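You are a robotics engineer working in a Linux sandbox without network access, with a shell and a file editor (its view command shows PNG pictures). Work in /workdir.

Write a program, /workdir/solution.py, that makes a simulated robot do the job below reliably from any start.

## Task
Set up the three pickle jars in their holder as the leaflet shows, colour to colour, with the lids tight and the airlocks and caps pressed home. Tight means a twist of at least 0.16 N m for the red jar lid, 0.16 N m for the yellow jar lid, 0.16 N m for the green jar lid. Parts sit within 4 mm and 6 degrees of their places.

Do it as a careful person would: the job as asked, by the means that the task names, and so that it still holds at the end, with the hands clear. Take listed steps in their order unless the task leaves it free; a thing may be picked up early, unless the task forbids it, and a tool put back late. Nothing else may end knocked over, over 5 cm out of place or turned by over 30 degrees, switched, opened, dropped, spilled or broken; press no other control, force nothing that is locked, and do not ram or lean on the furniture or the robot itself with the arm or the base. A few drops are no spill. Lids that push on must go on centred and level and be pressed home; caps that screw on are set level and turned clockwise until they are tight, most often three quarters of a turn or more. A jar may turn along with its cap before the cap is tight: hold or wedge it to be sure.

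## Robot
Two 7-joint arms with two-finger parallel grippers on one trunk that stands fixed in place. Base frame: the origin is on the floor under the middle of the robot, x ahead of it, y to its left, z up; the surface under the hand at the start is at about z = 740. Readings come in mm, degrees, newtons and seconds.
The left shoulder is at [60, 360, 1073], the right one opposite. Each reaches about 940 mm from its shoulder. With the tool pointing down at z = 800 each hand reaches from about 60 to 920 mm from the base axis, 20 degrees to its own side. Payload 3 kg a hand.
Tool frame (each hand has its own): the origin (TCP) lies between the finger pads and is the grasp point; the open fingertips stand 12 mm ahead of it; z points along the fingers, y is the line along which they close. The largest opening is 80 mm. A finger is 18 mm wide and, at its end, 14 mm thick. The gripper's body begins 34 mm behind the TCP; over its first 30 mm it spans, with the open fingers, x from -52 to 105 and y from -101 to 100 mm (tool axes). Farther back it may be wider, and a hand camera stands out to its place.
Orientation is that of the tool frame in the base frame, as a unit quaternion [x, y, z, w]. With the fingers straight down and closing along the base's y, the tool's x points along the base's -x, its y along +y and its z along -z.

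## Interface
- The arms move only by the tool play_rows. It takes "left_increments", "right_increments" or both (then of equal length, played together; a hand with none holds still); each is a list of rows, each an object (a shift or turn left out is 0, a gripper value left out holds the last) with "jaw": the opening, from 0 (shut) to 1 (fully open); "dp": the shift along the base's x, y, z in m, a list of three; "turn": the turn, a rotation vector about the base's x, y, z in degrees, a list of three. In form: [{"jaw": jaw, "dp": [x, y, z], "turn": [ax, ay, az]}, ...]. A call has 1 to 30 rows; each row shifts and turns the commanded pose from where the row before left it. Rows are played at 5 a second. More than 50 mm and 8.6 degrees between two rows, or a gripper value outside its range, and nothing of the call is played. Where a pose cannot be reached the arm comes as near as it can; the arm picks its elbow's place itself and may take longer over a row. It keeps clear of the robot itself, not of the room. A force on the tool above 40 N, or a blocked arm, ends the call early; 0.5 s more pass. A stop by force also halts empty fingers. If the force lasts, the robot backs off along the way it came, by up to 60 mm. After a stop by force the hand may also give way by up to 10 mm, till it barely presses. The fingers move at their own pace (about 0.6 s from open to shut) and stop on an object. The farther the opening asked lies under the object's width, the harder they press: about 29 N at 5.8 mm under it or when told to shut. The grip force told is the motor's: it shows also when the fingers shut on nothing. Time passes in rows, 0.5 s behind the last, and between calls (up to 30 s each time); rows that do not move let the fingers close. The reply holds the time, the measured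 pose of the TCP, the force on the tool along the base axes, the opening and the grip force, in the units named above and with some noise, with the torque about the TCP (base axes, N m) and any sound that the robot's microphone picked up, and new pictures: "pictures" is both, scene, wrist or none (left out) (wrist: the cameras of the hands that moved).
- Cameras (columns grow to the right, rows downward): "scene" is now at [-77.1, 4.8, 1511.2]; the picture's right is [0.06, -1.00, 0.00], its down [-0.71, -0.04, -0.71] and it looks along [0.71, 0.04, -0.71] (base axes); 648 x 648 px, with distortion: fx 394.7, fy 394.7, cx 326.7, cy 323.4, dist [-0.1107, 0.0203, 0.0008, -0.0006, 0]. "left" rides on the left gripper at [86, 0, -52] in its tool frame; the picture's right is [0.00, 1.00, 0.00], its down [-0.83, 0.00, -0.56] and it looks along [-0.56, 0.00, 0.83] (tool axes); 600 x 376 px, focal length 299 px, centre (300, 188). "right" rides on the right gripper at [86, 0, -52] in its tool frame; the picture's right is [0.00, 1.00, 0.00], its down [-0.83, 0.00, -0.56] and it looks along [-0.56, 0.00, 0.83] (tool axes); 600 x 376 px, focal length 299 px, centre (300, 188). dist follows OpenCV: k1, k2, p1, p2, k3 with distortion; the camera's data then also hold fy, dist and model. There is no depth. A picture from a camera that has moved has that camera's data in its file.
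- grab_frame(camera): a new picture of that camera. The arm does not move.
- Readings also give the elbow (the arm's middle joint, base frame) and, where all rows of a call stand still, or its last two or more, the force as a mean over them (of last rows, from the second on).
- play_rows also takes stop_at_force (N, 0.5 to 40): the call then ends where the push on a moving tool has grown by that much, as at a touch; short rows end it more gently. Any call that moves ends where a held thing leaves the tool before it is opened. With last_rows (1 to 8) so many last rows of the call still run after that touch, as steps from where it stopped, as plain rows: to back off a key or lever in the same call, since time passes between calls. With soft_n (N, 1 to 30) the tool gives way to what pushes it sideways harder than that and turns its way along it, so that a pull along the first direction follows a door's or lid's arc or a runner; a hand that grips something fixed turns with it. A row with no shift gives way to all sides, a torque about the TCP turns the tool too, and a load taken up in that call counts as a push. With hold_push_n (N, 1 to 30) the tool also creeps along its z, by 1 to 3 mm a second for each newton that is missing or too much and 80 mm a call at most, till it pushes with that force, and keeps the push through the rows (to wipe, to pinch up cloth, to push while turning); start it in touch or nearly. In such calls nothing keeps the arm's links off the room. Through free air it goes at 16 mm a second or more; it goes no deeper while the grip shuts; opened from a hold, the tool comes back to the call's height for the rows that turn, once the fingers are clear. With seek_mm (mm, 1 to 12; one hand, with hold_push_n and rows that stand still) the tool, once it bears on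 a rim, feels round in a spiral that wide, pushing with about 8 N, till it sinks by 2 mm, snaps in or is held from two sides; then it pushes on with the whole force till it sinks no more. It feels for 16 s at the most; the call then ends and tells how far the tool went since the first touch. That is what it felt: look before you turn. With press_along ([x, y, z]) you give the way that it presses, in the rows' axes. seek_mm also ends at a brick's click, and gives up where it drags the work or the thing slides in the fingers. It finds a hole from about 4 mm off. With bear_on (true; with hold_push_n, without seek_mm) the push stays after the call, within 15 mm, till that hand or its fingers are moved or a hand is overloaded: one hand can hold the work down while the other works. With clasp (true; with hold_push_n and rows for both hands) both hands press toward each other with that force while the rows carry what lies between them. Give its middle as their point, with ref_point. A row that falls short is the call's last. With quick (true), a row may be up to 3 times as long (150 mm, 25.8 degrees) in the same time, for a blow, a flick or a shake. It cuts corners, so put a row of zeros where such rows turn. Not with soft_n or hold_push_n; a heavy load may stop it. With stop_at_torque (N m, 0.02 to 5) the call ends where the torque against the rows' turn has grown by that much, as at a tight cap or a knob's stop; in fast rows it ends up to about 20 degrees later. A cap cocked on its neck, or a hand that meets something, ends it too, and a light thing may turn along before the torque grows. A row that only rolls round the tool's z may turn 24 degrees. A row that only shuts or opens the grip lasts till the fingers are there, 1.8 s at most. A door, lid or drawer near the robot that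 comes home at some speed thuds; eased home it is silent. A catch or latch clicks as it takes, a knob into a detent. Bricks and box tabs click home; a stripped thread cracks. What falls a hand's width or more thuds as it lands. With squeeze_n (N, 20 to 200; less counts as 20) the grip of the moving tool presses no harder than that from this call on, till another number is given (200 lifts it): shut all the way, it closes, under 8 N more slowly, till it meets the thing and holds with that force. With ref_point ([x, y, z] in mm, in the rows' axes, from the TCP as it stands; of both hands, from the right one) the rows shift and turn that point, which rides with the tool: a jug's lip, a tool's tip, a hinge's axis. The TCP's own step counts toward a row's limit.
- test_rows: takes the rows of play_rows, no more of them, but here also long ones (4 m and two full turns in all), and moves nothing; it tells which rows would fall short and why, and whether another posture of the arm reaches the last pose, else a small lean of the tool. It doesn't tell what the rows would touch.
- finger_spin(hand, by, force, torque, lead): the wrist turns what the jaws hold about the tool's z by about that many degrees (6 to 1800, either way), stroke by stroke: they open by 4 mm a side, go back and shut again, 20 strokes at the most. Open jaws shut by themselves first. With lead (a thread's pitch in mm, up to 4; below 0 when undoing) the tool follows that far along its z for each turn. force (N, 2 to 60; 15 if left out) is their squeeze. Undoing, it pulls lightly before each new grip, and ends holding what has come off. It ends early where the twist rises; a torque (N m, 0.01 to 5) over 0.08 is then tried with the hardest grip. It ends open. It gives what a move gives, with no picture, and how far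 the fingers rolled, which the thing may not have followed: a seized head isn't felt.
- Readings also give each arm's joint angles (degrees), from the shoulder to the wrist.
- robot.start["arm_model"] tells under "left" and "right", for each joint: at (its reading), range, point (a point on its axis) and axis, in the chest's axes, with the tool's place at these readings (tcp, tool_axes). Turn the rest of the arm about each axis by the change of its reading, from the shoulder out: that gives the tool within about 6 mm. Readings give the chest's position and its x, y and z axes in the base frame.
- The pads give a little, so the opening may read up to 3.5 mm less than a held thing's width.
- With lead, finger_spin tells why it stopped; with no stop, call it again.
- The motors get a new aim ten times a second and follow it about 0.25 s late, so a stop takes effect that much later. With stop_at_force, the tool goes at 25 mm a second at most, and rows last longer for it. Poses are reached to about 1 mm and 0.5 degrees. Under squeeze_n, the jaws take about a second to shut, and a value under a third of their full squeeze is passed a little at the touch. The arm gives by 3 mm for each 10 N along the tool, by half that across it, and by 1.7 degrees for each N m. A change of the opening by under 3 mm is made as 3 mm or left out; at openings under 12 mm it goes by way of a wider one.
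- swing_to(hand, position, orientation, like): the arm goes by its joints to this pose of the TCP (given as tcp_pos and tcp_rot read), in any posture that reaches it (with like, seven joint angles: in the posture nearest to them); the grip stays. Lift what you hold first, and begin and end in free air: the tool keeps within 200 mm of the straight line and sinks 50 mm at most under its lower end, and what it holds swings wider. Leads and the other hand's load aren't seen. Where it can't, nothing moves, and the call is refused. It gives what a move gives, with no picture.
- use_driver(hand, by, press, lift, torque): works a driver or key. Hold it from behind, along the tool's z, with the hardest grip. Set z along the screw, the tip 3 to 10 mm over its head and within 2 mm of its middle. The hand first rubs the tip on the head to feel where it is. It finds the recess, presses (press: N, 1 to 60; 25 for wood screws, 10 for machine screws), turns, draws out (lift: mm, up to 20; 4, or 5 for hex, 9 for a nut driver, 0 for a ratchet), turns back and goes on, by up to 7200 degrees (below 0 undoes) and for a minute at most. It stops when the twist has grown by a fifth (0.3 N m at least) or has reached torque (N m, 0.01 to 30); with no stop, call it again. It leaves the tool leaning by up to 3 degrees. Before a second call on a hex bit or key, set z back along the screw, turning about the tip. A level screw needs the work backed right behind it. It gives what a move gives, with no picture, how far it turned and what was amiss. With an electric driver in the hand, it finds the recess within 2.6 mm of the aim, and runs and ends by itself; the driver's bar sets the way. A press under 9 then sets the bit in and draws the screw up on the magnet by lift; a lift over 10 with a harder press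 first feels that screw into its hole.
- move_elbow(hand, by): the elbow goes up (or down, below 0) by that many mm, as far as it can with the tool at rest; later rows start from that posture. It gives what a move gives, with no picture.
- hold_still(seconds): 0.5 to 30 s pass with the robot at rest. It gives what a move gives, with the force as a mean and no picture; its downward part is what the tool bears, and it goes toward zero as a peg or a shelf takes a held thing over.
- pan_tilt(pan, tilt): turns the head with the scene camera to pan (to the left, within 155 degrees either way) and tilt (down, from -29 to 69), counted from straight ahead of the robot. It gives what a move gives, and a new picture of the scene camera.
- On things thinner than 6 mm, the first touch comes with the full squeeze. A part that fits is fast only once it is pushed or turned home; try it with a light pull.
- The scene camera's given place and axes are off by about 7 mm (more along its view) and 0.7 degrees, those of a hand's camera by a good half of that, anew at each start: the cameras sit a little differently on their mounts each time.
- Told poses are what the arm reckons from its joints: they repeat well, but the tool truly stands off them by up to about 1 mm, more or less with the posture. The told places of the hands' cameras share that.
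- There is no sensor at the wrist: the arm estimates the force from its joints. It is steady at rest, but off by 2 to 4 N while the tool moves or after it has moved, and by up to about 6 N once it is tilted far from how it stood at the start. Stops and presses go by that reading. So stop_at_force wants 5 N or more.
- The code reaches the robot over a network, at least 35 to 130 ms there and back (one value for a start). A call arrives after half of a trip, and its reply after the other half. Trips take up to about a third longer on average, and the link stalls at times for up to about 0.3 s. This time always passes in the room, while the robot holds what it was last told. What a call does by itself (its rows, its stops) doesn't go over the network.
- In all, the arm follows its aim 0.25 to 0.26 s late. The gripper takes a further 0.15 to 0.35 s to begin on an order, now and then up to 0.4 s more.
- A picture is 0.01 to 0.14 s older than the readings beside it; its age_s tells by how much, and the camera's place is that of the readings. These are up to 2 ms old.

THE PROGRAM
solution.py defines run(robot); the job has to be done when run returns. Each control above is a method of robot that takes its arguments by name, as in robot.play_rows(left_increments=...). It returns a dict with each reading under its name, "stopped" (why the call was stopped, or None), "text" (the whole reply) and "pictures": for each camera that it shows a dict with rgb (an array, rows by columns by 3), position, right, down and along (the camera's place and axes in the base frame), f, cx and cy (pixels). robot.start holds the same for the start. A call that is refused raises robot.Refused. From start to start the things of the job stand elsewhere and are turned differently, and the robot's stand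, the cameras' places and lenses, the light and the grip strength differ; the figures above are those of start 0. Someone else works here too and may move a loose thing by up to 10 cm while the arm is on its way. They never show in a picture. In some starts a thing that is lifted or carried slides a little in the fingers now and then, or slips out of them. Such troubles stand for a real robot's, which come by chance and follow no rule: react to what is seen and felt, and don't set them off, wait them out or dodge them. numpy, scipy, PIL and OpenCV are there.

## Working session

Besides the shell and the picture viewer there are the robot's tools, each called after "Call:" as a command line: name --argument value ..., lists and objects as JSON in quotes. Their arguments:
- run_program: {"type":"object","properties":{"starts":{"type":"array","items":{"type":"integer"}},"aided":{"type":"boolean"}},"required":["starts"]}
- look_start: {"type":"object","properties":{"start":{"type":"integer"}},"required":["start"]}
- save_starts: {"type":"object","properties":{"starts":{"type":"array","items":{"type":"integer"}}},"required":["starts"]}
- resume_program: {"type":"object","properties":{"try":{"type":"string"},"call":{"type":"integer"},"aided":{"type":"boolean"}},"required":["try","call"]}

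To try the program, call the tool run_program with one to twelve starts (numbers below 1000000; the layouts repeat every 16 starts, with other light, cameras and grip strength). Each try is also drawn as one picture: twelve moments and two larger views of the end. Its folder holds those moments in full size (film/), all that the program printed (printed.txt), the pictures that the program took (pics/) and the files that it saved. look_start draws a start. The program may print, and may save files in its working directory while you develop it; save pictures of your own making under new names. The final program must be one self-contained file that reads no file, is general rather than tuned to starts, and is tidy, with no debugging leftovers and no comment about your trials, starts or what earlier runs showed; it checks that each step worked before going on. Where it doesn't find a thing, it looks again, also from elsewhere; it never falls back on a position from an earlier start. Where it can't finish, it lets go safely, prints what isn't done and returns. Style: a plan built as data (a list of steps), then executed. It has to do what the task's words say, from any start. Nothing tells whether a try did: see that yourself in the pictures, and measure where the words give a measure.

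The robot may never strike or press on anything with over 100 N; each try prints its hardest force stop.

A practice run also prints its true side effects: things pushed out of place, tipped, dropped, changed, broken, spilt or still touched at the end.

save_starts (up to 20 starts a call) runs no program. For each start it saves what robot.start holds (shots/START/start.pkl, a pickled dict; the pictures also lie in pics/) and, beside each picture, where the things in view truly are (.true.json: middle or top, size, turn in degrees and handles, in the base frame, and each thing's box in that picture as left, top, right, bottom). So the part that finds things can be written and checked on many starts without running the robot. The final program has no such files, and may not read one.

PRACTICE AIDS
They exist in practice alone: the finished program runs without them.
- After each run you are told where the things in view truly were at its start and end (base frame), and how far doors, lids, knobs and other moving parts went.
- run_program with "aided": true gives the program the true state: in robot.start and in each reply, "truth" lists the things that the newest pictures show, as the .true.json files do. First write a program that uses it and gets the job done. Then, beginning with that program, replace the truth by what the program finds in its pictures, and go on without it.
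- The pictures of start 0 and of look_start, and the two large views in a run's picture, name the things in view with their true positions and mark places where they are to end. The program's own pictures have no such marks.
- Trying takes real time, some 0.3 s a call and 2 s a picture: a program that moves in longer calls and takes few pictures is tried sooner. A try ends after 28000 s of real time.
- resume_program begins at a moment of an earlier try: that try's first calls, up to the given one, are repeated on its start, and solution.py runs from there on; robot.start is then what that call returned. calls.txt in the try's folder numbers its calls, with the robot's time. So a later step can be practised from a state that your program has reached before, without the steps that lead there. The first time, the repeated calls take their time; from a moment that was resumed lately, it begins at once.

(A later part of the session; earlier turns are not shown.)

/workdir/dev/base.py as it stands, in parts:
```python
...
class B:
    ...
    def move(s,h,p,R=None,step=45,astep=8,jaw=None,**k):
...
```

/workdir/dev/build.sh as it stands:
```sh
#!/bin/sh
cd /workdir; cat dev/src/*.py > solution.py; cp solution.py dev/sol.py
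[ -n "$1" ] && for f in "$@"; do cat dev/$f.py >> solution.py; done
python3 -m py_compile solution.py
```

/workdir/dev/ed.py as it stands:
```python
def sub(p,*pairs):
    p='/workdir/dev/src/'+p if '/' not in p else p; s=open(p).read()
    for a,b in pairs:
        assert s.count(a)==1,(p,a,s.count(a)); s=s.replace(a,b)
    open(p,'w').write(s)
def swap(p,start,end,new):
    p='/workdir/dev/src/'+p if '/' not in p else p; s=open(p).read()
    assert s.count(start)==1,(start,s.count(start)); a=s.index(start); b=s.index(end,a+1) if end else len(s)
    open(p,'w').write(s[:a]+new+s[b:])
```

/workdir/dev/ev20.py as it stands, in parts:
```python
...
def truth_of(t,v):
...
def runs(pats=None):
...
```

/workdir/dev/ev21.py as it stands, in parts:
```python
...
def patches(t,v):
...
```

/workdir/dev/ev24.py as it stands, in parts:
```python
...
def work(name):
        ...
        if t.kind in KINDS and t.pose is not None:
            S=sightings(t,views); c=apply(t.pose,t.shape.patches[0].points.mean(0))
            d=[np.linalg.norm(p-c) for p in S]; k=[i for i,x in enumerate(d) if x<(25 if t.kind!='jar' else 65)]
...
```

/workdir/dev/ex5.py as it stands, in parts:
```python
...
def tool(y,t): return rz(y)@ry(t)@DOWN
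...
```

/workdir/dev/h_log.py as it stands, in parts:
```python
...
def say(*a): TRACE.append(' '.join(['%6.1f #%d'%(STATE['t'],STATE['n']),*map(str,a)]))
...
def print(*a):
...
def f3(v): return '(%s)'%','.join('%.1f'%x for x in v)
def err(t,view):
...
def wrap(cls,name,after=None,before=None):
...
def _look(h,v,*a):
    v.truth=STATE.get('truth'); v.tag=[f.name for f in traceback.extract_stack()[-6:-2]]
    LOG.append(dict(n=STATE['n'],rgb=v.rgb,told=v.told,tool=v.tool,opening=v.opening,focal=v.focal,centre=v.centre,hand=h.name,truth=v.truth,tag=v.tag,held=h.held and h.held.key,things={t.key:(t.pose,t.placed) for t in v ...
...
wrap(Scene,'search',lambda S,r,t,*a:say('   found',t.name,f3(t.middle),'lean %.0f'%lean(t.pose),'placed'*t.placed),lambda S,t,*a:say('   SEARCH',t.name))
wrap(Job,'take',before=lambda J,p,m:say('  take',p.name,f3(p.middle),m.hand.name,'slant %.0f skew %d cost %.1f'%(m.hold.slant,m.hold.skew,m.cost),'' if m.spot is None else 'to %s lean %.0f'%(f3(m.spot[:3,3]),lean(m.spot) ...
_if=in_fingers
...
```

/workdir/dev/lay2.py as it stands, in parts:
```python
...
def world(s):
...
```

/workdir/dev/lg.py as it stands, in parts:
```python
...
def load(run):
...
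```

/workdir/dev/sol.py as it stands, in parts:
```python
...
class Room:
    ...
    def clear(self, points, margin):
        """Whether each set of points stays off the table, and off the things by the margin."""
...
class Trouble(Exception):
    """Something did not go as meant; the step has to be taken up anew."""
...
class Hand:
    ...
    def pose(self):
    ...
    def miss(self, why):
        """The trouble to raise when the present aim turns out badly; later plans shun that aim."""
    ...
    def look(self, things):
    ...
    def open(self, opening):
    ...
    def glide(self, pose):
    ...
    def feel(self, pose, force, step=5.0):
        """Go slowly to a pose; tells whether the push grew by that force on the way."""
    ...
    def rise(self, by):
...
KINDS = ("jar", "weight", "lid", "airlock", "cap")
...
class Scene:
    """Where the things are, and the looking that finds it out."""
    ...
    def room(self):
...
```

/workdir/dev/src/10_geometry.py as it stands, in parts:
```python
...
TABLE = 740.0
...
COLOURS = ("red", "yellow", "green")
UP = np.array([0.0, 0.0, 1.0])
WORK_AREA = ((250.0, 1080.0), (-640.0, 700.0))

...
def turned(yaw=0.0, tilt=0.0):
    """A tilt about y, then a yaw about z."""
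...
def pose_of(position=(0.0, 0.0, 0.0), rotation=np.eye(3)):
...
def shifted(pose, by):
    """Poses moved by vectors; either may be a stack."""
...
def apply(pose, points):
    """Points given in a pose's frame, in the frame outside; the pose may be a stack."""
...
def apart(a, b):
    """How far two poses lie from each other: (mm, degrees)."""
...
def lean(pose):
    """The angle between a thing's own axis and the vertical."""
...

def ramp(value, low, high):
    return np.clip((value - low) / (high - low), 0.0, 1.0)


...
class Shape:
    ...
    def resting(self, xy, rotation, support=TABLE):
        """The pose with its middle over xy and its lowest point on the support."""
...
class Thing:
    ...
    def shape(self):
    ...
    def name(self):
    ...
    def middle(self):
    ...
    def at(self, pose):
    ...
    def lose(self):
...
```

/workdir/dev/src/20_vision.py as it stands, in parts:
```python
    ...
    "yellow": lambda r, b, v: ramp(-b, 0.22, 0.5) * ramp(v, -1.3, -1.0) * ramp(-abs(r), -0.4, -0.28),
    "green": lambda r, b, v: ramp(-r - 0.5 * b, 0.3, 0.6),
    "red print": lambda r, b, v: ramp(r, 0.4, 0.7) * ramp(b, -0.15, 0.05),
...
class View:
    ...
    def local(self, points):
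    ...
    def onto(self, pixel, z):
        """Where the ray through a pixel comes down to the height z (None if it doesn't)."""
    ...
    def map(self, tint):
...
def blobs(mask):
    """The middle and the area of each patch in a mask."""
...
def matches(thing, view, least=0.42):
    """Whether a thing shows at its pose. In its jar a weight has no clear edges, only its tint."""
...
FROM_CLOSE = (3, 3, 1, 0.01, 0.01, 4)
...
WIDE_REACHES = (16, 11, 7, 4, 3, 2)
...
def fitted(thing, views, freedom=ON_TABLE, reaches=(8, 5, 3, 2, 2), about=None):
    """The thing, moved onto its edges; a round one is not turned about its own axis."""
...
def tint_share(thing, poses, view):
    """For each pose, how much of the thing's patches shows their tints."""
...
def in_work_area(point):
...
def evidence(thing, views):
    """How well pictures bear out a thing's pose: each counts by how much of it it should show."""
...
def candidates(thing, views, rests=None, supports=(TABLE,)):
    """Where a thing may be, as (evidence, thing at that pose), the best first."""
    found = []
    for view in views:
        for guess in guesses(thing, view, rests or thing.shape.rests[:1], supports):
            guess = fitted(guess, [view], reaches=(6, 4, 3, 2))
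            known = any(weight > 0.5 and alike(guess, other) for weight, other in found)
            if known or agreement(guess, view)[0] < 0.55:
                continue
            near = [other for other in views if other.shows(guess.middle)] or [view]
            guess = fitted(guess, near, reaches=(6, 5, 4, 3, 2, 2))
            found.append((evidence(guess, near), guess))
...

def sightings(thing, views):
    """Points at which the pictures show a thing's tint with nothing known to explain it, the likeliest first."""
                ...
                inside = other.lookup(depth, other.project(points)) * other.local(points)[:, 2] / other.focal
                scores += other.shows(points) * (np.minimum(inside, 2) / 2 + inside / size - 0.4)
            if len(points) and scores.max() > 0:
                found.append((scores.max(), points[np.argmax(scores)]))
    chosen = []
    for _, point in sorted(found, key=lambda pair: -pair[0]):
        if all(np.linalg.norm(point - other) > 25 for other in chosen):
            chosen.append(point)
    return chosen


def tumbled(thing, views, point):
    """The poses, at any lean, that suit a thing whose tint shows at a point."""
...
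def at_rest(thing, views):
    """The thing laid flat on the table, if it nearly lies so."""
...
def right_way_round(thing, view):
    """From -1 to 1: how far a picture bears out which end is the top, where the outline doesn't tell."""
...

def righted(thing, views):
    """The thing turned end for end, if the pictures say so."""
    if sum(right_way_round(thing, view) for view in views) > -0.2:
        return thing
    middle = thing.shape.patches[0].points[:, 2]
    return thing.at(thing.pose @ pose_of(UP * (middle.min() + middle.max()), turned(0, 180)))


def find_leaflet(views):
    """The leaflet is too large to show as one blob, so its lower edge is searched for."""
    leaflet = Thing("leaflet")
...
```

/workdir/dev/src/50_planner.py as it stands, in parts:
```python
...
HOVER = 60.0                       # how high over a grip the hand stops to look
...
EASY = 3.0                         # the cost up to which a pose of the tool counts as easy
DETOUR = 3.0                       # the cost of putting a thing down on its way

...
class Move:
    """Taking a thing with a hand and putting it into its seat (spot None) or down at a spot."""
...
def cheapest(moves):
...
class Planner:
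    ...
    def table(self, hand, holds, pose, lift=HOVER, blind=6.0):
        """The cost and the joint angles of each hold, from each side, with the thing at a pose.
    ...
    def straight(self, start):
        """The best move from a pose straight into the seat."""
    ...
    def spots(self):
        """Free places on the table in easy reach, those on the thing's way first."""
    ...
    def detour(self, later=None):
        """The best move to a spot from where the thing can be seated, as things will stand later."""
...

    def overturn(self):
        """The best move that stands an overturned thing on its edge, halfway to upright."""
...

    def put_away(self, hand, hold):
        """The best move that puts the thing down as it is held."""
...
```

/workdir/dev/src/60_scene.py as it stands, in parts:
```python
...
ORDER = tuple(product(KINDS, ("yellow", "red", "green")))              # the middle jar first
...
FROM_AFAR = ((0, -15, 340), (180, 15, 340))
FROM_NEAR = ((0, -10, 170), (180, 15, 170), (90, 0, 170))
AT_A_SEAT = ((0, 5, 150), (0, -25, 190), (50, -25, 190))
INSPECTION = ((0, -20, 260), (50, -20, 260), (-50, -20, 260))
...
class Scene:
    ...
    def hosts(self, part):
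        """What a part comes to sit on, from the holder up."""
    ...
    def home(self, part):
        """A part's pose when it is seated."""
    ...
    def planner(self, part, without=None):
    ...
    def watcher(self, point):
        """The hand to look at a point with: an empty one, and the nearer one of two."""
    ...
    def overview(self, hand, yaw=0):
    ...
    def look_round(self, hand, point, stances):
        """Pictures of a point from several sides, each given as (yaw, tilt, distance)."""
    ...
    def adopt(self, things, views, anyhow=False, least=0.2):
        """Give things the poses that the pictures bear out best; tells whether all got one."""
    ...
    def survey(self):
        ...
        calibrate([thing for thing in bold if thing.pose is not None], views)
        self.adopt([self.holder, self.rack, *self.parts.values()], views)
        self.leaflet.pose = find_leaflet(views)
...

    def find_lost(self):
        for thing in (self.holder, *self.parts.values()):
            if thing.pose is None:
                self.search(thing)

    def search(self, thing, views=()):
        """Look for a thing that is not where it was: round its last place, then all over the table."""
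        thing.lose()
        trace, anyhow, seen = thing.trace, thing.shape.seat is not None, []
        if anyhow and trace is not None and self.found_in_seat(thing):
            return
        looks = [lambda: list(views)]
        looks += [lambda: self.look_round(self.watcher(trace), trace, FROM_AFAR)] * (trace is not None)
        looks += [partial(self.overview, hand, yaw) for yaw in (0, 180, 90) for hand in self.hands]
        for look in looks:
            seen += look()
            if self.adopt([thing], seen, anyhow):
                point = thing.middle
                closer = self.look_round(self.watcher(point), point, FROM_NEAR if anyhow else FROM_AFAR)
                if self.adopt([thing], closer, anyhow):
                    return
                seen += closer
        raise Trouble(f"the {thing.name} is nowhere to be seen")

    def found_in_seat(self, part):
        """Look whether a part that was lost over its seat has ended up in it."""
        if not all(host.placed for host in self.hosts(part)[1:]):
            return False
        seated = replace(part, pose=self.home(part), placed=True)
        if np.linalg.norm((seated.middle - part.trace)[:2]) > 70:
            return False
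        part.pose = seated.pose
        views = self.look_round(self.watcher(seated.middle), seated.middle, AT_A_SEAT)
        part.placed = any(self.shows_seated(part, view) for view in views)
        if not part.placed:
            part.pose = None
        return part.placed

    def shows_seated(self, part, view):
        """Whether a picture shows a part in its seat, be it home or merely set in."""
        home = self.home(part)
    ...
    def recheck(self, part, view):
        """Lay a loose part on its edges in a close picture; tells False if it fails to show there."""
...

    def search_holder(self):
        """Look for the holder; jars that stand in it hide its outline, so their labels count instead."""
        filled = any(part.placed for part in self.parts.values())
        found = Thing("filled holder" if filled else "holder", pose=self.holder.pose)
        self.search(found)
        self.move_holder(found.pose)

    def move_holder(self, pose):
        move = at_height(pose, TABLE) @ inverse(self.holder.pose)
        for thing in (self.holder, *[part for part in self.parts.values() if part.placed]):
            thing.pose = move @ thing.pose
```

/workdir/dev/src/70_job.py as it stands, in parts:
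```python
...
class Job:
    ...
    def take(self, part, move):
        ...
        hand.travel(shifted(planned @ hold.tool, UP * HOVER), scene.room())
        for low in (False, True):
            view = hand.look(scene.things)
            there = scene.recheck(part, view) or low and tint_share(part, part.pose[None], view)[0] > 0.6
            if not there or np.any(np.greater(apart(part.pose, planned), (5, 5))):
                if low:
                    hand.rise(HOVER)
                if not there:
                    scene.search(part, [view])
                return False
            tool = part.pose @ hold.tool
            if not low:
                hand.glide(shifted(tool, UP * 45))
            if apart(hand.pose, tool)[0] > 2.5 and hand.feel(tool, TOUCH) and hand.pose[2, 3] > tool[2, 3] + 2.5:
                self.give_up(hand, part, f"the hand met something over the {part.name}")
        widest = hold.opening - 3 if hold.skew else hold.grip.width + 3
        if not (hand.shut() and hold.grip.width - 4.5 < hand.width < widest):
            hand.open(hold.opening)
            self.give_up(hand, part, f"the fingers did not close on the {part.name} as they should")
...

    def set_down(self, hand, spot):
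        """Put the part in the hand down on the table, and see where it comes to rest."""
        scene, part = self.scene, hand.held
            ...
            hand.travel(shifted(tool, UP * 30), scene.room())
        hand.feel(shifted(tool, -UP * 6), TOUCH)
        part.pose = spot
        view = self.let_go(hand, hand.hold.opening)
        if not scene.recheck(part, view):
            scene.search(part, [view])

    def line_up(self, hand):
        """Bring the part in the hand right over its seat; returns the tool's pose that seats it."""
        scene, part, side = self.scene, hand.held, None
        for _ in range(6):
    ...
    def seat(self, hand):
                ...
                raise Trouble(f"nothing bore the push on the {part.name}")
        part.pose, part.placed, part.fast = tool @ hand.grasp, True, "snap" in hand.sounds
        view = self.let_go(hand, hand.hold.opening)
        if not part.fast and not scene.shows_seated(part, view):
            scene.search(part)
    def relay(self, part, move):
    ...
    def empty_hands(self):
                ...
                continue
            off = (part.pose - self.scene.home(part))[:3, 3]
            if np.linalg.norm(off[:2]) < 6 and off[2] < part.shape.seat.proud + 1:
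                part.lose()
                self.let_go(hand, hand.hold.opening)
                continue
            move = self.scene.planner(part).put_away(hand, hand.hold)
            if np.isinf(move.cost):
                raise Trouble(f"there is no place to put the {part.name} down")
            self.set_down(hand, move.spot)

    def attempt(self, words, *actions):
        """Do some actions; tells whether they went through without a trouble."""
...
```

View /tmp/o.png

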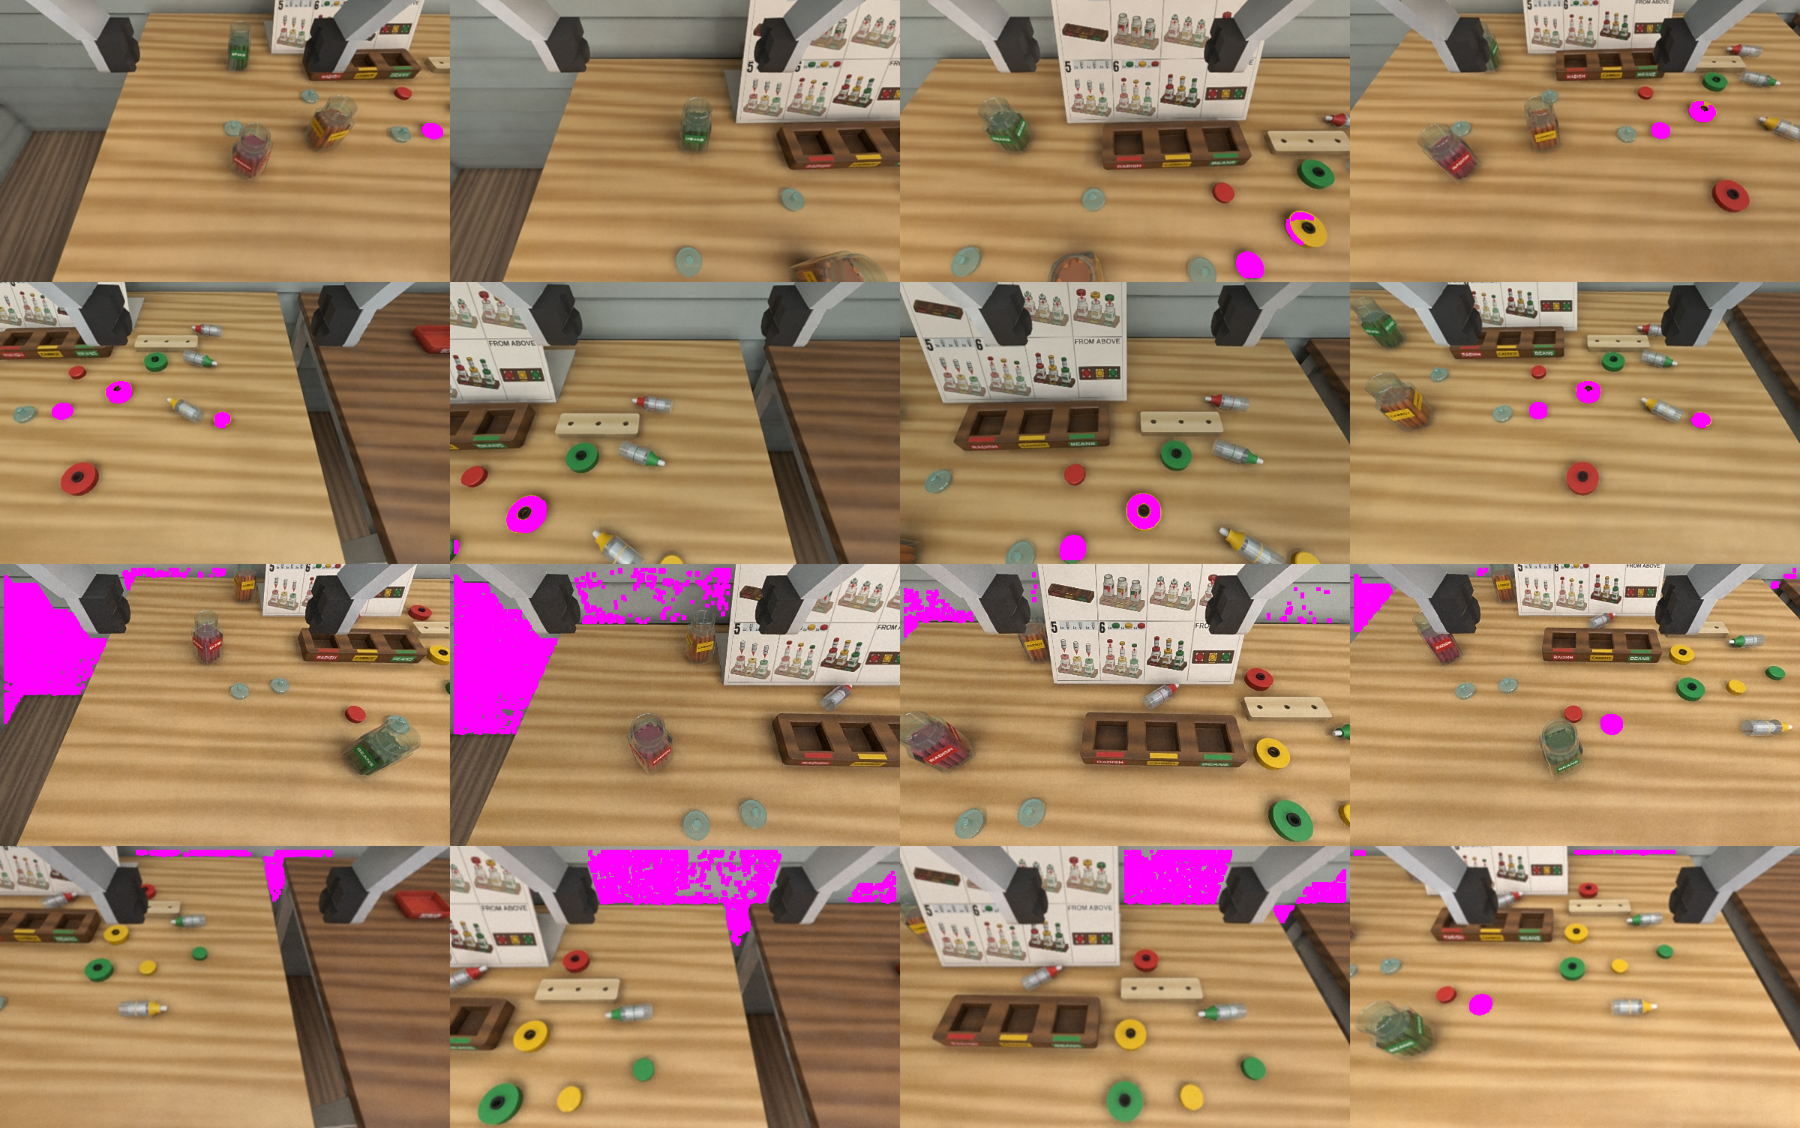

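```bash
cd /workdir/dev && python3 - <<'E'
import sys; sys.path.insert(0,'/workdir/dev')
from ed import *
import glob,json,numpy as np
P=[]
for f in glob.glob('/workdir/shots/*/pics/*.true.json')+glob.glob('/workdir/shots/*/*.true.json'):
    d=json.load(open(f)); d=d if isinstance(d,list) else d.get('things',d)
    for x in d:
        if isinstance(x,dict) and x['name'].split()[-1] in('jar','lid','cap','weight','airlock'): P.append(x.get('centre') or x.get('middle'))
P=np.array(P); print(P.min(0),P.max(0))
sub('20_vision.py',
('''ramp(-r - 0.5 * b, 0.3, 0.6),''','''ramp(-r - 0.5 * b, 0.3, 0.6) * ramp(0.15 * b - r, 0.15, 0.3),'''),
('''    found = []
    for view, mask in zip(views, masks):
        for pixel, area in blobs(mask):
            points = [view.onto(pixel, z) for z in np.arange(TABLE + 6, TABLE + 170, 2)]
            points = np.array([point for point in points if point is not None and in_work_area(point)]).reshape(-1, 3)
            filled = area / np.pi / (size * view.focal / view.local(points)[:, 2]) ** 2
            points = points[(filled > 0.1) & (filled < 1.5)]
''','''    found = []
    for view, mask in zip(views, masks):
        for pixel, area in blobs(mask):
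            points = [view.onto(pixel, z) for z in np.arange(TABLE + 6, TABLE + 240, 2)]
            points = np.array([point for point in points if point is not None and in_work_area(point)]).reshape(-1, 3)
            filled = area / np.pi / (size * view.focal / view.local(points)[:, 2]) ** 2
            afloat = room.clear(points[:, None] - UP * (thing.shape.radius + 10), 14)
            points = points[(filled > 0.1) & (filled < 1.5) & ~afloat]
'''),
('''(np.minimum(inside, 2) / 2 + inside / size - 0.4)''','''((np.minimum(inside, 2) / 2 + inside / size) * (inside < 1.2 * size) - 0.4)'''),
('def sightings(thing, views):','def sightings(thing, views, room):'))
E
sed -i 's/S=sightings(t,views)/S=sightings(t,views,Room([o for o in views[0].things if o.key!=t.key]))/' ev23.py ev24.py; ./build.sh;  OMP_NUM_THREADS=1 timeout 570 python3 ev24.py 018 | cut -c1-200
```

```text
[ 360. -487.  746.] [962. 545. 799.]
start101 yj:0/2 rj:0/2 gj:0/2 yw:0/14 rw:0/14 gw:0/14 yl:0/1 rl:0/1 gl:0/1 ya:0/1 ra:0/1 ga:0/1 yc:0/1 rc:0/1 gc:0/1 
   [(rw,1076,-598,766),(rw,1077,-214,768),(rw,1076,-344,774)]
start102 yj:0/2 rj:0/1 gj:0/2 yw:0/7 rw:0/7 gw:0/7 yl:0/1 rl:0/1 gl:0/1 ya:0/1 ra:0/1 ga:0/1 yc:0/1 rc:0/1 gc:0/1 
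   [(rw,1064,-598,746),(rw,1079,-383,766),(rw,1079,-244,760)]
start103 yj:0/3 rj:0/4 gj:0/1 yw:0/12 rw:0/12 gw:1/12 yl:0/1 rl:0/1 gl:0/1 ya:0/1 ra:0/1 ga:0/1 yc:0/1 rc:0/1 gc:0/1 
   [(rw,1078,-270,746),(rw,1065,654,748),(rw,1052,-452,754)]
start104 yj:0/2 rj:0/2 gj:0/4 yw:0/1 rw:0/1 gw:0/1 yl:0/1 rl:0/1 gl:0/1 ya:0/1 ra:0/1 ga:0/1 yc:0/1 rc:0/1 gc:0/1 
   []
start105 yj:0/2 rj:0/2 gj:0/2 yw:0/9 rw:6/9 gw:0/9 yl:0/1 rl:0/1 gl:0/1 ya:0/1 ra:0/1 ga:0/1 yc:0/1 rc:0/1 gc:0/1 
   [(rw,1051,-551,746),(rw,1079,-337,764),(rw,1079,631,760)]
start106 yj:0/2 rj:0/2 gj:0/2 yw:0/15 rw:0/15 gw:1/15 yl:0/1 rl:0/1 gl:0/1 ya:0/1 ra:0/1 ga:0/1 yc:0/1 rc:0/1 gc:0/1 
   [(rw,1032,-348,776),(rw,1066,-546,754),(rw,1010,-620,776)]
start107 yj:0/4 rj:0/3 gj:0/2 yw:1/9 rw:0/9 gw:0/9 yl:0/1 rl:0/1 gl:0/1 ya:0/1 ra:0/1 ga:0/1 yc:0/1 rc:0/1 gc:0/1 
   [(rw,901,670,768),(rw,1067,672,758),(rw,1035,700,770)]
start108 yj:0/2 rj:0/1 gj:0/3 yw:0/16 rw:0/16 gw:0/16 yl:0/2 rl:0/1 gl:0/1 ya:0/1 ra:0/1 ga:0/1 yc:0/1 rc:0/1 gc:0/1 
   [(rw,1025,644,770),(rw,1025,594,776),(rw,1062,593,746)]
```

```bash
cd /workdir/dev && python3 - <<'E'
import sys; sys.path.insert(0,'/workdir/dev')
from ed import *
sub('10_geometry.py',('((250.0, 1080.0), (-640.0, 700.0))','((250.0, 1010.0), (-600.0, 650.0))'))
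E
./build.sh; cat > ev25.py <<'E'
# pose error before a grip: hover picture, low picture, both
from ev20 import *
def work(name):
    V=load(name); R=[]
    for a,b in zip(V,V[1:]):
        if a.tag[-1]=='take' and b.tag[-1]=='take' and 50<a.tool[2,3]-b.tool[2,3]<70 and np.linalg.norm((a.tool-b.tool)[:2,3])<10:
            t=min([t for t in b.things if t.kind in KINDS and t.pose is not None],key=lambda t:np.linalg.norm(t.middle[:2]-b.tool[:2,3]))
            x=truth_of(t,a) or truth_of(t,b)
            if x is None or np.linalg.norm(t.middle-x['centre'])>10: continue
            low=fitted(t,[b],FROM_CLOSE,WIDE_REACHES); low=low if matches(low,b) else t
            both=fitted(low,[a,b],FROM_CLOSE,WIDE_REACHES)
            free=fitted(low,[a,b],(3,3,3,.01,.01,4),WIDE_REACHES)
            R.append((t.kind,180-lean(b.tool),*[np.linalg.norm((f.middle-x['centre'])[:2]) for f in (t,low,both,free)]))
    return R
if __name__=='__main__':
    from multiprocessing import Pool
    R=sum(Pool(2).map(work,[os.path.basename(r) for r in runs(sys.argv[1:])]),[])
    for k in KINDS:
        for tilted in (0,1):
            A=np.array([r[2:] for r in R if r[0]==k and (r[1]>20)==tilted])
            if len(A): print(k,tilted,len(A),'mean',A.mean(0).round(1),'max',A.max(0).round(1))
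E
OMP_NUM_THREADS=1 timeout 570 python3 ev25.py 018 021
```

```text
jar 0 25 mean [1.  1.1 1.2 1.2] max [2.5 2.1 3.  3.3]
jar 1 3 mean [0.9 2.  2.2 2.2] max [1.2 3.2 3.2 3.2]
weight 0 24 mean [1.2 1.4 1.2 1.2] max [2.7 2.5 2.4 2.4]
weight 1 1 mean [1.6 0.9 0.8 0.8] max [1.6 0.9 0.8 0.8]
lid 0 22 mean [0.8 0.8 0.8 0.8] max [1.8 1.7 1.6 1.6]
lid 1 12 mean [0.9 1.3 1.2 1.2] max [1.6 2.6 2.4 2.4]
airlock 0 11 mean [1.2 1.4 1.3 1.3] max [2.4 2.6 2.3 2.3]
airlock 1 22 mean [1.  1.  0.9 0.9] max [2.2 2.4 2.1 2. ]
cap 0 18 mean [1. 1. 1. 1.] max [1.9 1.9 2.1 2.1]
cap 1 14 mean [1.2 3.2 1.3 1.3] max [3.1 8.3 3.1 3.1]
```

```bash
cd /workdir/dev && python3 - <<'E'
import sys; sys.path.insert(0,'/workdir/dev')
from ed import *
swap('60_scene.py','''    def find_lost(self):''','''    def found_in_seat(self, part):''','''    def find_lost(self):
        for part in self.parts.values():
            if part.pose is None:
                self.search(part)

    def looks(self, trace, views=()):
        """More and more pictures: those at hand, then of a last place, then of the whole table."""
        seen = list(views)
        yield seen
        if trace is not None:
            seen += self.look_round(self.watcher(trace), trace, FROM_AFAR)
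            yield seen
        for yaw, hand in product((0, 180, 90), self.hands):
            seen += self.overview(hand, yaw)
            yield seen

    def search(self, part, views=()):
        """Look for a part that is not where it was."""
        part.lose()
        if part.trace is not None and self.found_in_seat(part):
            return
        examined = []
        for seen in self.looks(part.trace, views):
            points = [part.middle] if self.adopt([part], seen, anyhow=True) else []
            part.pose = None
            points += sightings(part, seen, self.room()) if len(seen) > 1 else []
            fresh = [point for point in points if all(np.linalg.norm(point - old) > 15 for old in examined)]
            for point in spaced(fresh, 40)[:2]:
                examined.append(point)
                if self.examine(part, point):
                    return
        raise Trouble(f"the {part.name} is nowhere to be seen")

    def examine(self, part, point):
        """Look closely at a point; tells whether the part is there, and notes how it lies."""
        hand = self.watcher(point)
        views = self.look_round(hand, point, FROM_NEAR)
        offers = [part.at(part.pose)] if self.adopt([part], views, anyhow=True) else []
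        part.pose = None
        for middle in sightings(part, views, self.room())[:2]:
            offers += tumbled(part, views, middle)
        best = max(offers, key=lambda offer: evidence(offer, views), default=None)
        if best is None or evidence(best, views) < 0.13 * max(len(views), 2):
            return False
        part.pose = best.pose
        for stance in FROM_ASIDE if part.kind in ("lid", "cap") or lean(best.pose) > 20 else ():
            if part.kind in ("jar", "lid", "cap") and abs(sum(right_way_round(best, view) for view in views)) < 0.9:
                views += self.look_round(hand, best.middle, [stance])
        part.pose = at_rest(righted(best, views), views).pose
        if self.in_seat(part):
            part.pose, part.placed = self.home(part), True
        return True

    def in_seat(self, part):
        off = (part.pose - self.home(part))[:3, 3]
        return (all(host.placed for host in self.hosts(part)[1:]) and lean(part.pose) < 10
                and np.linalg.norm(off[:2]) < 6 and abs(off[2]) < part.shape.seat.proud + 1)

''')
swap('60_scene.py','''    def search_holder(self):''','''    def move_holder(self, pose):''','''    def search_holder(self):
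        """Look for the holder; jars that stand in it hide its outline, so their labels count instead."""
        filled = any(part.placed for part in self.parts.values())
        found = Thing("filled holder" if filled else "holder")
        for seen in self.looks(self.holder.middle):
            if self.adopt([found], seen):
                closer = self.look_round(self.watcher(found.middle), found.middle, FROM_AFAR)
                if self.adopt([found], closer):
                    return self.move_holder(found.pose)
        raise Trouble("the holder is nowhere to be seen")

''')
sub('60_scene.py',
('''AT_A_SEAT =''','''FROM_ASIDE = ((-50, 20, 170), (50, 20, 170), (-130, 20, 170), (130, 20, 170), (0, 25, 170))
AT_A_SEAT ='''),
('''self.adopt([self.holder, self.rack, *self.parts.values()], views)''','''self.adopt([self.rack, *self.parts.values()], views)'''))
sub('20_vision.py',
('''    chosen = []
    for _, point in sorted(found, key=lambda pair: -pair[0]):
        if all(np.linalg.norm(point - other) > 25 for other in chosen):
            chosen.append(point)
    return chosen
''','''    return spaced([point for _, point in sorted(found, key=lambda pair: -pair[0])], 25)
'''))
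sub('10_geometry.py',('''def ramp(value''','''def spaced(points, distance):
    """The points in their order, without those that lie near an earlier one."""
    chosen = []
    for point in points:
        if all(np.linalg.norm(point - other) > distance for other in chosen):
            chosen.append(point)
    return chosen


def ramp(value'''))
sub('50_planner.py',
('''        chosen = []
        for k in np.argsort(costs)[:np.isfinite(costs).sum()]:
            if all(np.linalg.norm(grid[k, :2] - other) > 90 for other in chosen):
                chosen.append(grid[k, :2])
        return chosen[:10]
''','''        for miss in (miss for hand in self.hands for miss in hand.misses):
            costs += 4 * (np.linalg.norm(grid[:, :2] - miss[:2, 3], axis=1) < 90)
        return spaced(grid[np.argsort(costs)[:np.isfinite(costs).sum()], :2], 90)[:10]
'''),
('''DETOUR = 3.0  ''','''TOPPLE = 55.0                      # a lean from which a flat thing falls upright
DETOUR = 3.0  '''))
swap('50_planner.py','''    def overturn(self):''','''    def put_away(self''','''    def setting_at(self, tilt):
        """The best move that sets the thing down at a lean, from where it has yet to be righted."""
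        best = Move(np.inf)
        for xy in self.spots():
            best = cheapest([best] + [self.relay(self.thing.shape.resting(xy, turned(yaw, tilt)))
                                      for yaw in range(0, 360, 45)])
            if best.cost < self.difficulty + 8:
                break
        return replace(best, cost=best.cost + DETOUR + tilt / 15)

    def choose(self):
        """The best next move on the thing's way to its seat."""
        tilt, best = lean(self.thing.pose), self.straight(self.thing.pose)
        if best.cost > 7:
            best = cheapest([best, self.detour()])
        if best.cost > 10 and self.takes and self.thing.shape.disc and tilt > 20:
            best = cheapest([best, self.setting_at(min(TOPPLE, tilt / 2 + 10) if tilt < 150 else TOPPLE)])
        if np.isinf(best.cost) and self.takes and tilt > 100:
            best = self.setting_at(90)
        return best

''')
swap('70_job.py','''        for low in (False, True):
            view = hand.look''','''        widest = hold''','''        view = hand.look(scene.things)
        if not scene.recheck(part, view):
            aim = hand.aim
            scene.search(part, [view])
            hand.misses += [aim] * int(apart(part.pose, planned)[0] < 8)
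            return False
        if np.any(np.greater(apart(part.pose, planned), (5, 5))):
            return False
        tool = part.pose @ hold.tool
        hand.glide(shifted(tool, UP * 45))
        if hand.feel(tool, TOUCH) and hand.pose[2, 3] > tool[2, 3] + 2.5:
            self.give_up(hand, part, f"the hand met something over the {part.name}")
        view = hand.look(scene.things)
        if not scene.recheck(replace(part), view) and tint_share(part, part.pose[None], view)[0] < 0.6:
            self.give_up(hand, part, f"the {part.name} is not between the fingers")
''')
sub('70_job.py',
('''    def set_down(self, hand, spot):
        """Put the part in the hand down on the table, and see where it comes to rest."""''','''    def set_down(self, hand, spot, slack=9.0):
        """Put the part in the hand down on the table, and see where it comes to rest.

        A touch that comes sooner than the slack allows means that the spot is not free.
        """'''),
('''        hand.feel(shifted(tool, -UP * 6), TOUCH)
        part.pose = spot
        view = self.let_go(hand, hand.hold.opening)
''','''        hand.feel(shifted(tool, -UP * 6), TOUCH)
        if hand.pose[2, 3] > tool[2, 3] + slack:
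            hand.rise(HOVER)
            raise hand.miss(f"something is in the way where the {part.name} was to be put down")
        part.pose, opening = spot, hand.hold.opening
        if part.shape.disc and abs(lean(spot) - 90) < 5:
            opening = hand.width + 7           # the fingers keep it from rolling off
        view = self.let_go(hand, opening)
'''),
('''        if not part.fast and not scene.shows_seated(part, view):''','''        if not (part.fast or part.kind == "airlock" or scene.shows_seated(part, view)):'''),
('''            off = (part.pose - self.scene.home(part))[:3, 3]
            if np.linalg.norm(off[:2]) < 6 and off[2] < part.shape.seat.proud + 1:
                part.lose()
                self.let_go(hand, hand.hold.opening)
                continue
''','''            if self.scene.in_seat(part):
                self.leave_seated(hand)
                continue
'''),
('''            self.set_down(hand, move.spot)

    def attempt''','''            self.set_down(hand, move.spot, np.inf)

    def attempt'''),
('''        part.pose, part.placed, part.fast = tool @ hand.grasp, True, "snap" in hand.sounds
        view = self.let_go''','''        self.leave_seated(hand, tool)

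    def leave_seated(self, hand, tool):
        """Let go of a part in its seat. A clear airlock hardly shows there; it is felt for later."""
        scene, part = self.scene, hand.held
        part.pose, part.placed, part.fast = tool @ hand.grasp, True, "snap" in hand.sounds
        view = self.let_go'''),
('self.leave_seated(hand)','self.leave_seated(hand, hand.pose)'))
E
grep -n "def let_go" -A5 src/70_job.py; cat ev15.py
```

```text
66:    def let_go(self, hand, opening):
67-        hand.open(opening)
68-        hand.rise(HOVER)
69-        return hand.look(self.scene.things)
70-
71-    def set_down(self, hand, spot, slack=9.0):
# offline: whole plan on the surveyed layouts
from lay2 import *
import time
class Dry(Job):
    def relay(self,part,move):
        self.log(part,move); part.pose=move.spot; self.out[-1]+='>%d,%d'%tuple(part.middle[:2])
    def take(self,part,move): self.last=part,move; return True
    def seat(self,hand):
        part,move=self.last
        self.log(part,move); part.pose=self.scene.home(part); part.placed=True
    def log(self,p,m): self.out.append('%s%s %s%.0f%s/%.1f'%(p.colour[0],p.kind[:3],m.hand.name[0],m.hold.slant,'s%d'%m.hold.skew if m.hold.skew else '',m.cost))
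for s in map(int,sys.argv[1:]):
    J=Dry.__new__(Dry); J.scene=world(s); J.out=[]; t0=time.time(); J.make_room(); J.out.append('(%.0fs)'%(time.time()-t0))
    for k in ORDER:
        try: J.bring(J.scene.parts[k])
        except Trouble as e: J.out.append('FAIL %s'%e); p=J.scene.parts[k]; p.pose=J.scene.home(p); p.placed=True
    print(s,'%.0fs'%(time.time()-t0),' | '.join(J.out),flush=True)
```

```bash
cd /workdir/dev && python3 - <<'E'
import sys; sys.path.insert(0,'/workdir/dev')
from ed import *
swap('60_scene.py','''        part.pose = best.pose
        for stance in FROM_ASIDE if''','''        if self.in_seat(part):''','''        part.pose = righted(best, views).pose
        if part.kind in ("lid", "cap") or part.kind == "jar" and lean(part.pose) > 20:
            for stance in FROM_ASIDE:
                if abs(sum(right_way_round(part, view) for view in views)) < 0.9:
                    views += self.look_round(hand, part.middle, [stance])
        part.pose = at_rest(righted(part, views), views).pose
''')
swap('20_vision.py','def righted(thing, views):','def find_leaflet','''def righted(thing, views):
    """The thing turned end for end if the pictures say so; in doubt it is taken to be upright."""
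    support = sum(right_way_round(thing, view) for view in views) + 0.3 * thing.pose[2, 2]
    if support > -0.1 or thing.kind in ("weight", "airlock"):
        return thing
    heights = thing.shape.patches[0].points[:, 2]
    return thing.at(thing.pose @ pose_of(UP * (heights.min() + heights.max()), turned(0, 180)))


''')
sub('50_planner.py',('''and tilt > 20:
            best = cheapest([best, self.setting_at(min(TOPPLE, tilt / 2 + 10) if tilt < 150 else TOPPLE)])''','''and 10 < tilt < 150:
            best = cheapest([best, self.setting_at(min(TOPPLE, tilt))])'''))
sub('70_job.py',('''            aim = hand.aim
            scene.search(part, [view])
            hand.misses += [aim] * int(apart(part.pose, planned)[0] < 8)
''','''            aim = hand.aim
            scene.search(part, [view])
            if apart(part.pose, planned)[0] < 8:
                hand.misses.append(aim)
'''),('hand.width + 7 ','hand.width + 8 '))
E
./build.sh; cat > ev26.py <<'E'
# plans for overturned parts
from lay2 import *
import time
S=world(int(sys.argv[1]))
for kind,tilts in (('cap',(40,90,180)),('lid',(90,168,180)),('weight',(90,132,180)),('airlock',(180,)),('jar',(90,180))):
    p=S.parts[kind,'yellow']; keep=p.pose
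    for k in ORDER:
        q=S.parts[k]
    for tilt in tilts:
        for yaw in (0,100,200):
            p.pose=p.shape.resting(apply(keep,p.shape.middle)[:2],turned(yaw,tilt)); t=time.time(); s=''
            for _ in range(4):
                m=S.planner(p).choose()
                if np.isinf(m.cost): s+='FAIL'; break
                s+='%s%.0f/%.0f'%(m.hand.name[0],m.hold.slant,m.cost)
                if m.spot is None: break
                s+='>%.0f '%lean(m.spot); p.pose=m.spot
                if p.shape.disc and lean(m.spot)<70: p.pose=p.shape.resting(p.middle[:2],turned())
            print(kind,tilt,yaw,s,'%.0fs'%(time.time()-t),flush=True)
    p.pose=keep
E
(OMP_NUM_THREADS=1 timeout 550 python3 ev26.py 0 > /tmp/x0.txt 2>&1 &  OMP_NUM_THREADS=1 timeout 550 python3 ev26.py 5 > /tmp/x1.txt 2>&1; wait); paste /tmp/x0.txt /tmp/x1.txt | column -t -s$'\t'
```

```text
bash: column: command not found
```

```bash
paste /tmp/x0.txt /tmp/x1.txt | expand -t 55
```

```text
cap 40 0 r50/3 1s                                      cap 40 0 r20/1 1s
cap 40 100 r45/13>40 l0/0 8s                           cap 40 100 r15/2 1s
cap 40 200 r25/2 1s                                    cap 40 200 r15/2 1s
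cap 90 0 r90/14>55 l0/0 8s                             cap 90 0 r70/8>55 l0/0 8s
cap 90 100 r83/10>55 l0/0 8s                           cap 90 100 r45/5 1s
cap 90 200 l50/6 1s                                    cap 90 200 r70/8>55 l0/0 8s
cap 180 0 l145/15>90 l50/8 15s                         cap 180 0 r145/13>90 l70/8>55 l0/0 15s
cap 180 100 r145/16>90 l50/8 15s                       cap 180 100 r145/13>90 l70/8>55 l0/0 15s
cap 180 200 r145/15>90 l50/8 14s                       cap 180 200 r145/13>90 l70/8>55 l0/0 14s
lid 90 0 r35/5 1s                                      lid 90 0 r70/10>55 l0/0 8s
lid 90 100 r65/10>55 r0/1 7s                           lid 90 100 l75/9>55 l0/0 9s
lid 90 200 l35/6 1s                                    lid 90 200 l35/6 1s
lid 168 0 r150/13>90 l35/3 6s                          lid 168 0 r155/13>90 r75/10>55 l0/0 15s
lid 168 100 l150/16>90 r35/5 6s                        lid 168 100 l150/13>90 r65/10>55 l0/0 15s
lid 168 200 r150/13>90 l35/3 7s                        lid 168 200 r155/12>90 r75/10>55 l0/0 17s
lid 180 0 r150/14>90 l35/3 7s                          lid 180 0 r155/12>90 r75/10>55 l0/0 17s
lid 180 100 r150/14>90 l35/3 7s                        lid 180 100 r155/12>90 r75/10>55 l0/0 17s
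lid 180 200 r150/13>90 l35/3 7s                        lid 180 200 r155/12>90 r75/10>55 l0/0 17s
weight 90 0 l75/7>55 l0/0 7s                           weight 90 0 l80/9>55 l0/0 4s
weight 90 100 l40/6>0 l0/0 2s                          weight 90 100 l35/6>0 l0/0 1s
weight 90 200 l40/6>0 l0/0 2s                          weight 90 200 l70/8>55 l0/0 5s
weight 132 0 l105/12>55 l0/0 4s                        weight 132 0 l110/14>55 l0/0 3s
weight 132 100 l105/11>55 l0/0 4s                      weight 132 100 l80/12>55 l0/0 3s
weight 132 200 l105/11>55 l0/0 4s                      weight 132 200 l110/12>55 l0/0 3s
weight 180 0 l140/13>90 l70/7>55 l0/0 12s              weight 180 0 l145/12>90 l105/11>55 l0/0 7s
weight 180 100 l140/13>90 l70/7>55 l0/0 12s            weight 180 100 l140/12>90 l105/11>55 l0/0 6s
weight 180 200 l140/13>90 l70/7>55 l0/0 12s            weight 180 200 l145/13>90 l105/11>55 l0/0 6s
airlock 180 0 r120/14>90 l60/6 18s                     airlock 180 0 r120/15>90 r65/6 17s
airlock 180 100 r120/14>90 l60/6 16s                   airlock 180 100 r120/15>90 r65/6 16s
airlock 180 200 r120/14>90 l60/6 15s                   airlock 180 200 r120/15>90 r65/6 16s
jar 90 0 l65/24>0 l10/0 7s                             jar 90 0 FAIL 1s
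jar 90 100 l65/19>0 l10/0 7s                           jar 90 100 l65/26>0 l10/0 7s
jar 90 200 l65/19>0 l10/0 7s                           jar 90 200 FAIL 1s
jar 180 0 r115/22>90 l65/19>0 l10/0 15s                jar 180 0 l115/27>90 r65/23>0 l10/0 14s
jar 180 100 r115/23>90 l65/20>0 l10/0 15s              jar 180 100 l115/27>90 r65/28>0 l10/0 13s
jar 180 200 r115/23>90 l65/20>0 l10/0 14s              jar 180 200 l115/27>90 r65/23>0 r10/0 13s
```

```bash
cd /workdir/dev && cat > /tmp/a3.py <<'E'
import sys; sys.path.insert(0,'/workdir/dev')
from lay2 import *
import time
for s in map(int,sys.argv[1:]):
  S=world(s)
  for c in COLOURS:
    p=S.parts['jar',c]; keep=p.pose; o='%d %s %s: '%(s,c,p.middle[:2].round())
    for yaw in range(0,360,60):
        p.pose=p.shape.resting(keep[:2,3],turned(yaw,90)); P=S.planner(p); m=P.detour()
        o+=' %.0f/%.0f'%(P.difficulty,m.cost)
    print(o,flush=True); p.pose=keep
E
(OMP_NUM_THREADS=1 timeout 550 python3 /tmp/a3.py 0 1 2 > /tmp/x0.txt 2>&1 &  OMP_NUM_THREADS=1 timeout 550 python3 /tmp/a3.py 5 6 7 > /tmp/x1.txt 2>&1; wait); cat /tmp/x0.txt /tmp/x1.txt
```

```text
0 red [814. 361.]:  0/inf 1/20 2/23 0/inf 0/inf 2/inf
0 yellow [742. 120.]:  0/24 0/19 0/20 0/19 0/19 0/24
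0 green [695. 343.]:  0/inf 0/23 1/20 0/19 0/20 1/24
1 red [545.  31.]:  0/19 0/19 0/19 0/19 0/19 0/19
1 yellow [475. 362.]:  0/20 0/19 0/19 0/22 0/21 0/20
1 green [650. 197.]:  0/19 0/19 0/19 0/19 0/19 0/22
2 red [822. 426.]:  0/inf 0/23 0/19 0/19 0/19 0/26
2 yellow [685. 296.]:  2/20 0/20 1/inf 1/23 0/20 1/24
2 green [643. 423.]:  1/25 0/19 0/19 1/22 0/22 0/inf
5 red [515. 126.]:  0/19 0/19 0/19 0/19 0/18 0/19
5 yellow [944. 411.]:  inf/inf 4/inf 9/25 inf/inf 7/inf 9/inf
5 green [775. 287.]:  0/26 0/19 0/19 0/18 0/19 0/inf
6 red [466. 397.]:  0/19 0/19 0/19 0/20 0/22 0/20
6 yellow [533. 232.]:  0/19 0/19 0/19 0/20 0/19 0/20
6 green [795. 405.]:  0/inf 0/20 0/19 0/19 0/19 0/25
7 red [822. 304.]:  0/inf 1/23 0/19 1/20 1/23 0/inf
7 yellow [512. 232.]:  0/19 0/19 0/19 0/20 0/19 0/20
7 green [650. 339.]:  0/20 0/19 0/19 0/19 0/21 0/24
```

```bash
cd /workdir/dev && python3 - <<'E'
import sys; sys.path.insert(0,'/workdir/dev')
from ed import *
sub('50_planner.py',('''        if np.isinf(best.cost) and self.takes and tilt > 100:
            best = self.setting_at(90)
''','''        if np.isinf(best.cost) and self.takes and tilt > 45:
            best = self.setting_at(90)
'''))
s=open('h_log.py').read()
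s=s.replace("wrap(Job,'take',","wrap(Scene,'examine',lambda S,r,p,pt:say('   examine',r,f3(pt),err(p,STATE['lastview']) if r else ''))\nwrap(Job,'take',")
s=s.replace("    v.truth=STATE.get('truth');","    STATE['lastview']=v; v.truth=STATE.get('truth');")
open('h_log.py','w').write(s)
E
./build.sh && (OMP_NUM_THREADS=1 timeout 550 python3 ev15.py 13 14 15 0 > /tmp/x0.txt 2>&1 &  OMP_NUM_THREADS=1 timeout 550 python3 ev15.py 1 2 3 4 > /tmp/x1.txt 2>&1; wait); cat /tmp/x0.txt /tmp/x1.txt | cut -c1-420; python3 -m pyflakes sol.py; ./build.sh h_log
```

```text
13 62s gair r90s15/12.4>640,-380 | (32s) | yjar l5/0.5 | rjar l10/1.2 | gjar l10/1.3 | ywei l0/0.0 | rwei l0/0.0 | gwei l0/0.1 | ylid r5/0.9 | rlid r0/0.7 | glid r0/0.7 | yair r65/6.4 | rair r90s-35/12.6>440,-200 | rair l60/6.1 | gair r60/6.1 | ycap r0/0.1 | rcap r10/1.3 | gcap r5/0.2
14 42s (8s) | yjar l10/0.5 | rjar l10/1.3 | gjar l10/1.3 | ywei l0/0.0 | rwei l5/0.2 | gwei l0/0.0 | ylid l10/1.0 | rlid r30/3.5 | glid l0/1.8 | yair r60/6.4 | rair l60/6.3 | gair l90s-10/12.2>380,-140 | gair r60/6.0 | ycap l5/0.2 | rcap l0/1.0 | gcap r0/0.1
15 62s rair l115/13.2>400,-180 | rcap l20/5.8>700,-60 | (26s) | yjar l10/0.4 | rjar l10/1.3 | gjar l10/1.3 | ywei l0/0.1 | rwei l0/0.1 | gwei l0/0.1 | ylid r15/1.6 | rlid l0/0.7 | glid r15/1.3 | yair l90/9.8>440,0 | yair l60/5.8 | rair r60/6.0 | gair r65/7.0 | ycap l5/0.2 | rcap l0/0.1 | gcap r15/0.9
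0 61s ycap r15/5.4>620,180 | gcap r20/7.0>500,160 | (24s) | yjar l10/0.4 | rjar l10/1.2 | gjar l10/1.3 | ywei l0/0.1 | rwei l0/0.1 | gwei l0/0.1 | ylid r0/1.2 | rlid r0/0.7 | glid r0/0.8 | yair r110s-5/13.1>400,140 | yair l60/5.9 | rair r65/8.6 | gair r60/5.9 | ycap l0/0.1 | rcap r0/0.4 | gcap l0/0.1
1 60s gcap r10/4.3>500,-60 | gair r96s-50/13.3>420,0 | (35s) | yjar l10/0.9 | rjar r10/1.2 | gjar l10/1.2 | ywei l10/0.6 | rwei l0/0.1 | gwei l5/0.1 | ylid r5/0.8 | rlid r0/0.7 | glid r0/0.7 | yair r60/6.9 | rair r60/8.9 | gair r60/6.4 | ycap r0/0.0 | rcap r0/0.0 | gcap r0/0.0
2 48s gair l100/12.7>440,80 | (22s) | yjar l10/0.2 | rjar l10/1.3 | gjar l10/1.2 | ywei l0/0.0 | rwei l0/0.0 | gwei l0/0.0 | ylid r0/0.7 | rlid r15/1.1 | glid r0/0.7 | yair r55/6.8 | rair r55/10.3 | gair r60/6.1 | ycap r0/0.0 | rcap r30/6.5 | gcap r0/0.0
3 34s (8s) | yjar l5/0.7 | rjar l15/1.5 | gjar l10/1.3 | ywei l0/0.3 | rwei l50/16.3>580,160 | rwei l0/0.3 | gwei l0/0.4 | ylid l0/0.9 | rlid r5/1.0 | glid l20/2.0 | yair l60/5.9 | rair r60/6.0 | gair r100s60/13.5>560,-80 | gair l60/6.0 | ycap l0/0.4 | rcap l5/0.5 | gcap r0/3.4>560,-20 | gcap l0/0.4
4 62s (9s) | yjar l15/0.3 | rjar l10/1.3 | gjar l10/1.3 | ywei r0/0.1 | rwei l15/2.7 | gwei l0/0.3 | ylid l0/0.7 | rlid l20/1.4 | glid r0/0.7 | yair r90s65/14.6>420,-80 | yair r60/6.2 | rair r90s30/11.7>460,120 | rair l60/6.1 | gair r60/6.5 | ycap r50/17.8>460,0 | ycap l0/0.0 | rcap l5/0.1 | gcap r0/0.1
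python3.13: No module named pyflakes
```

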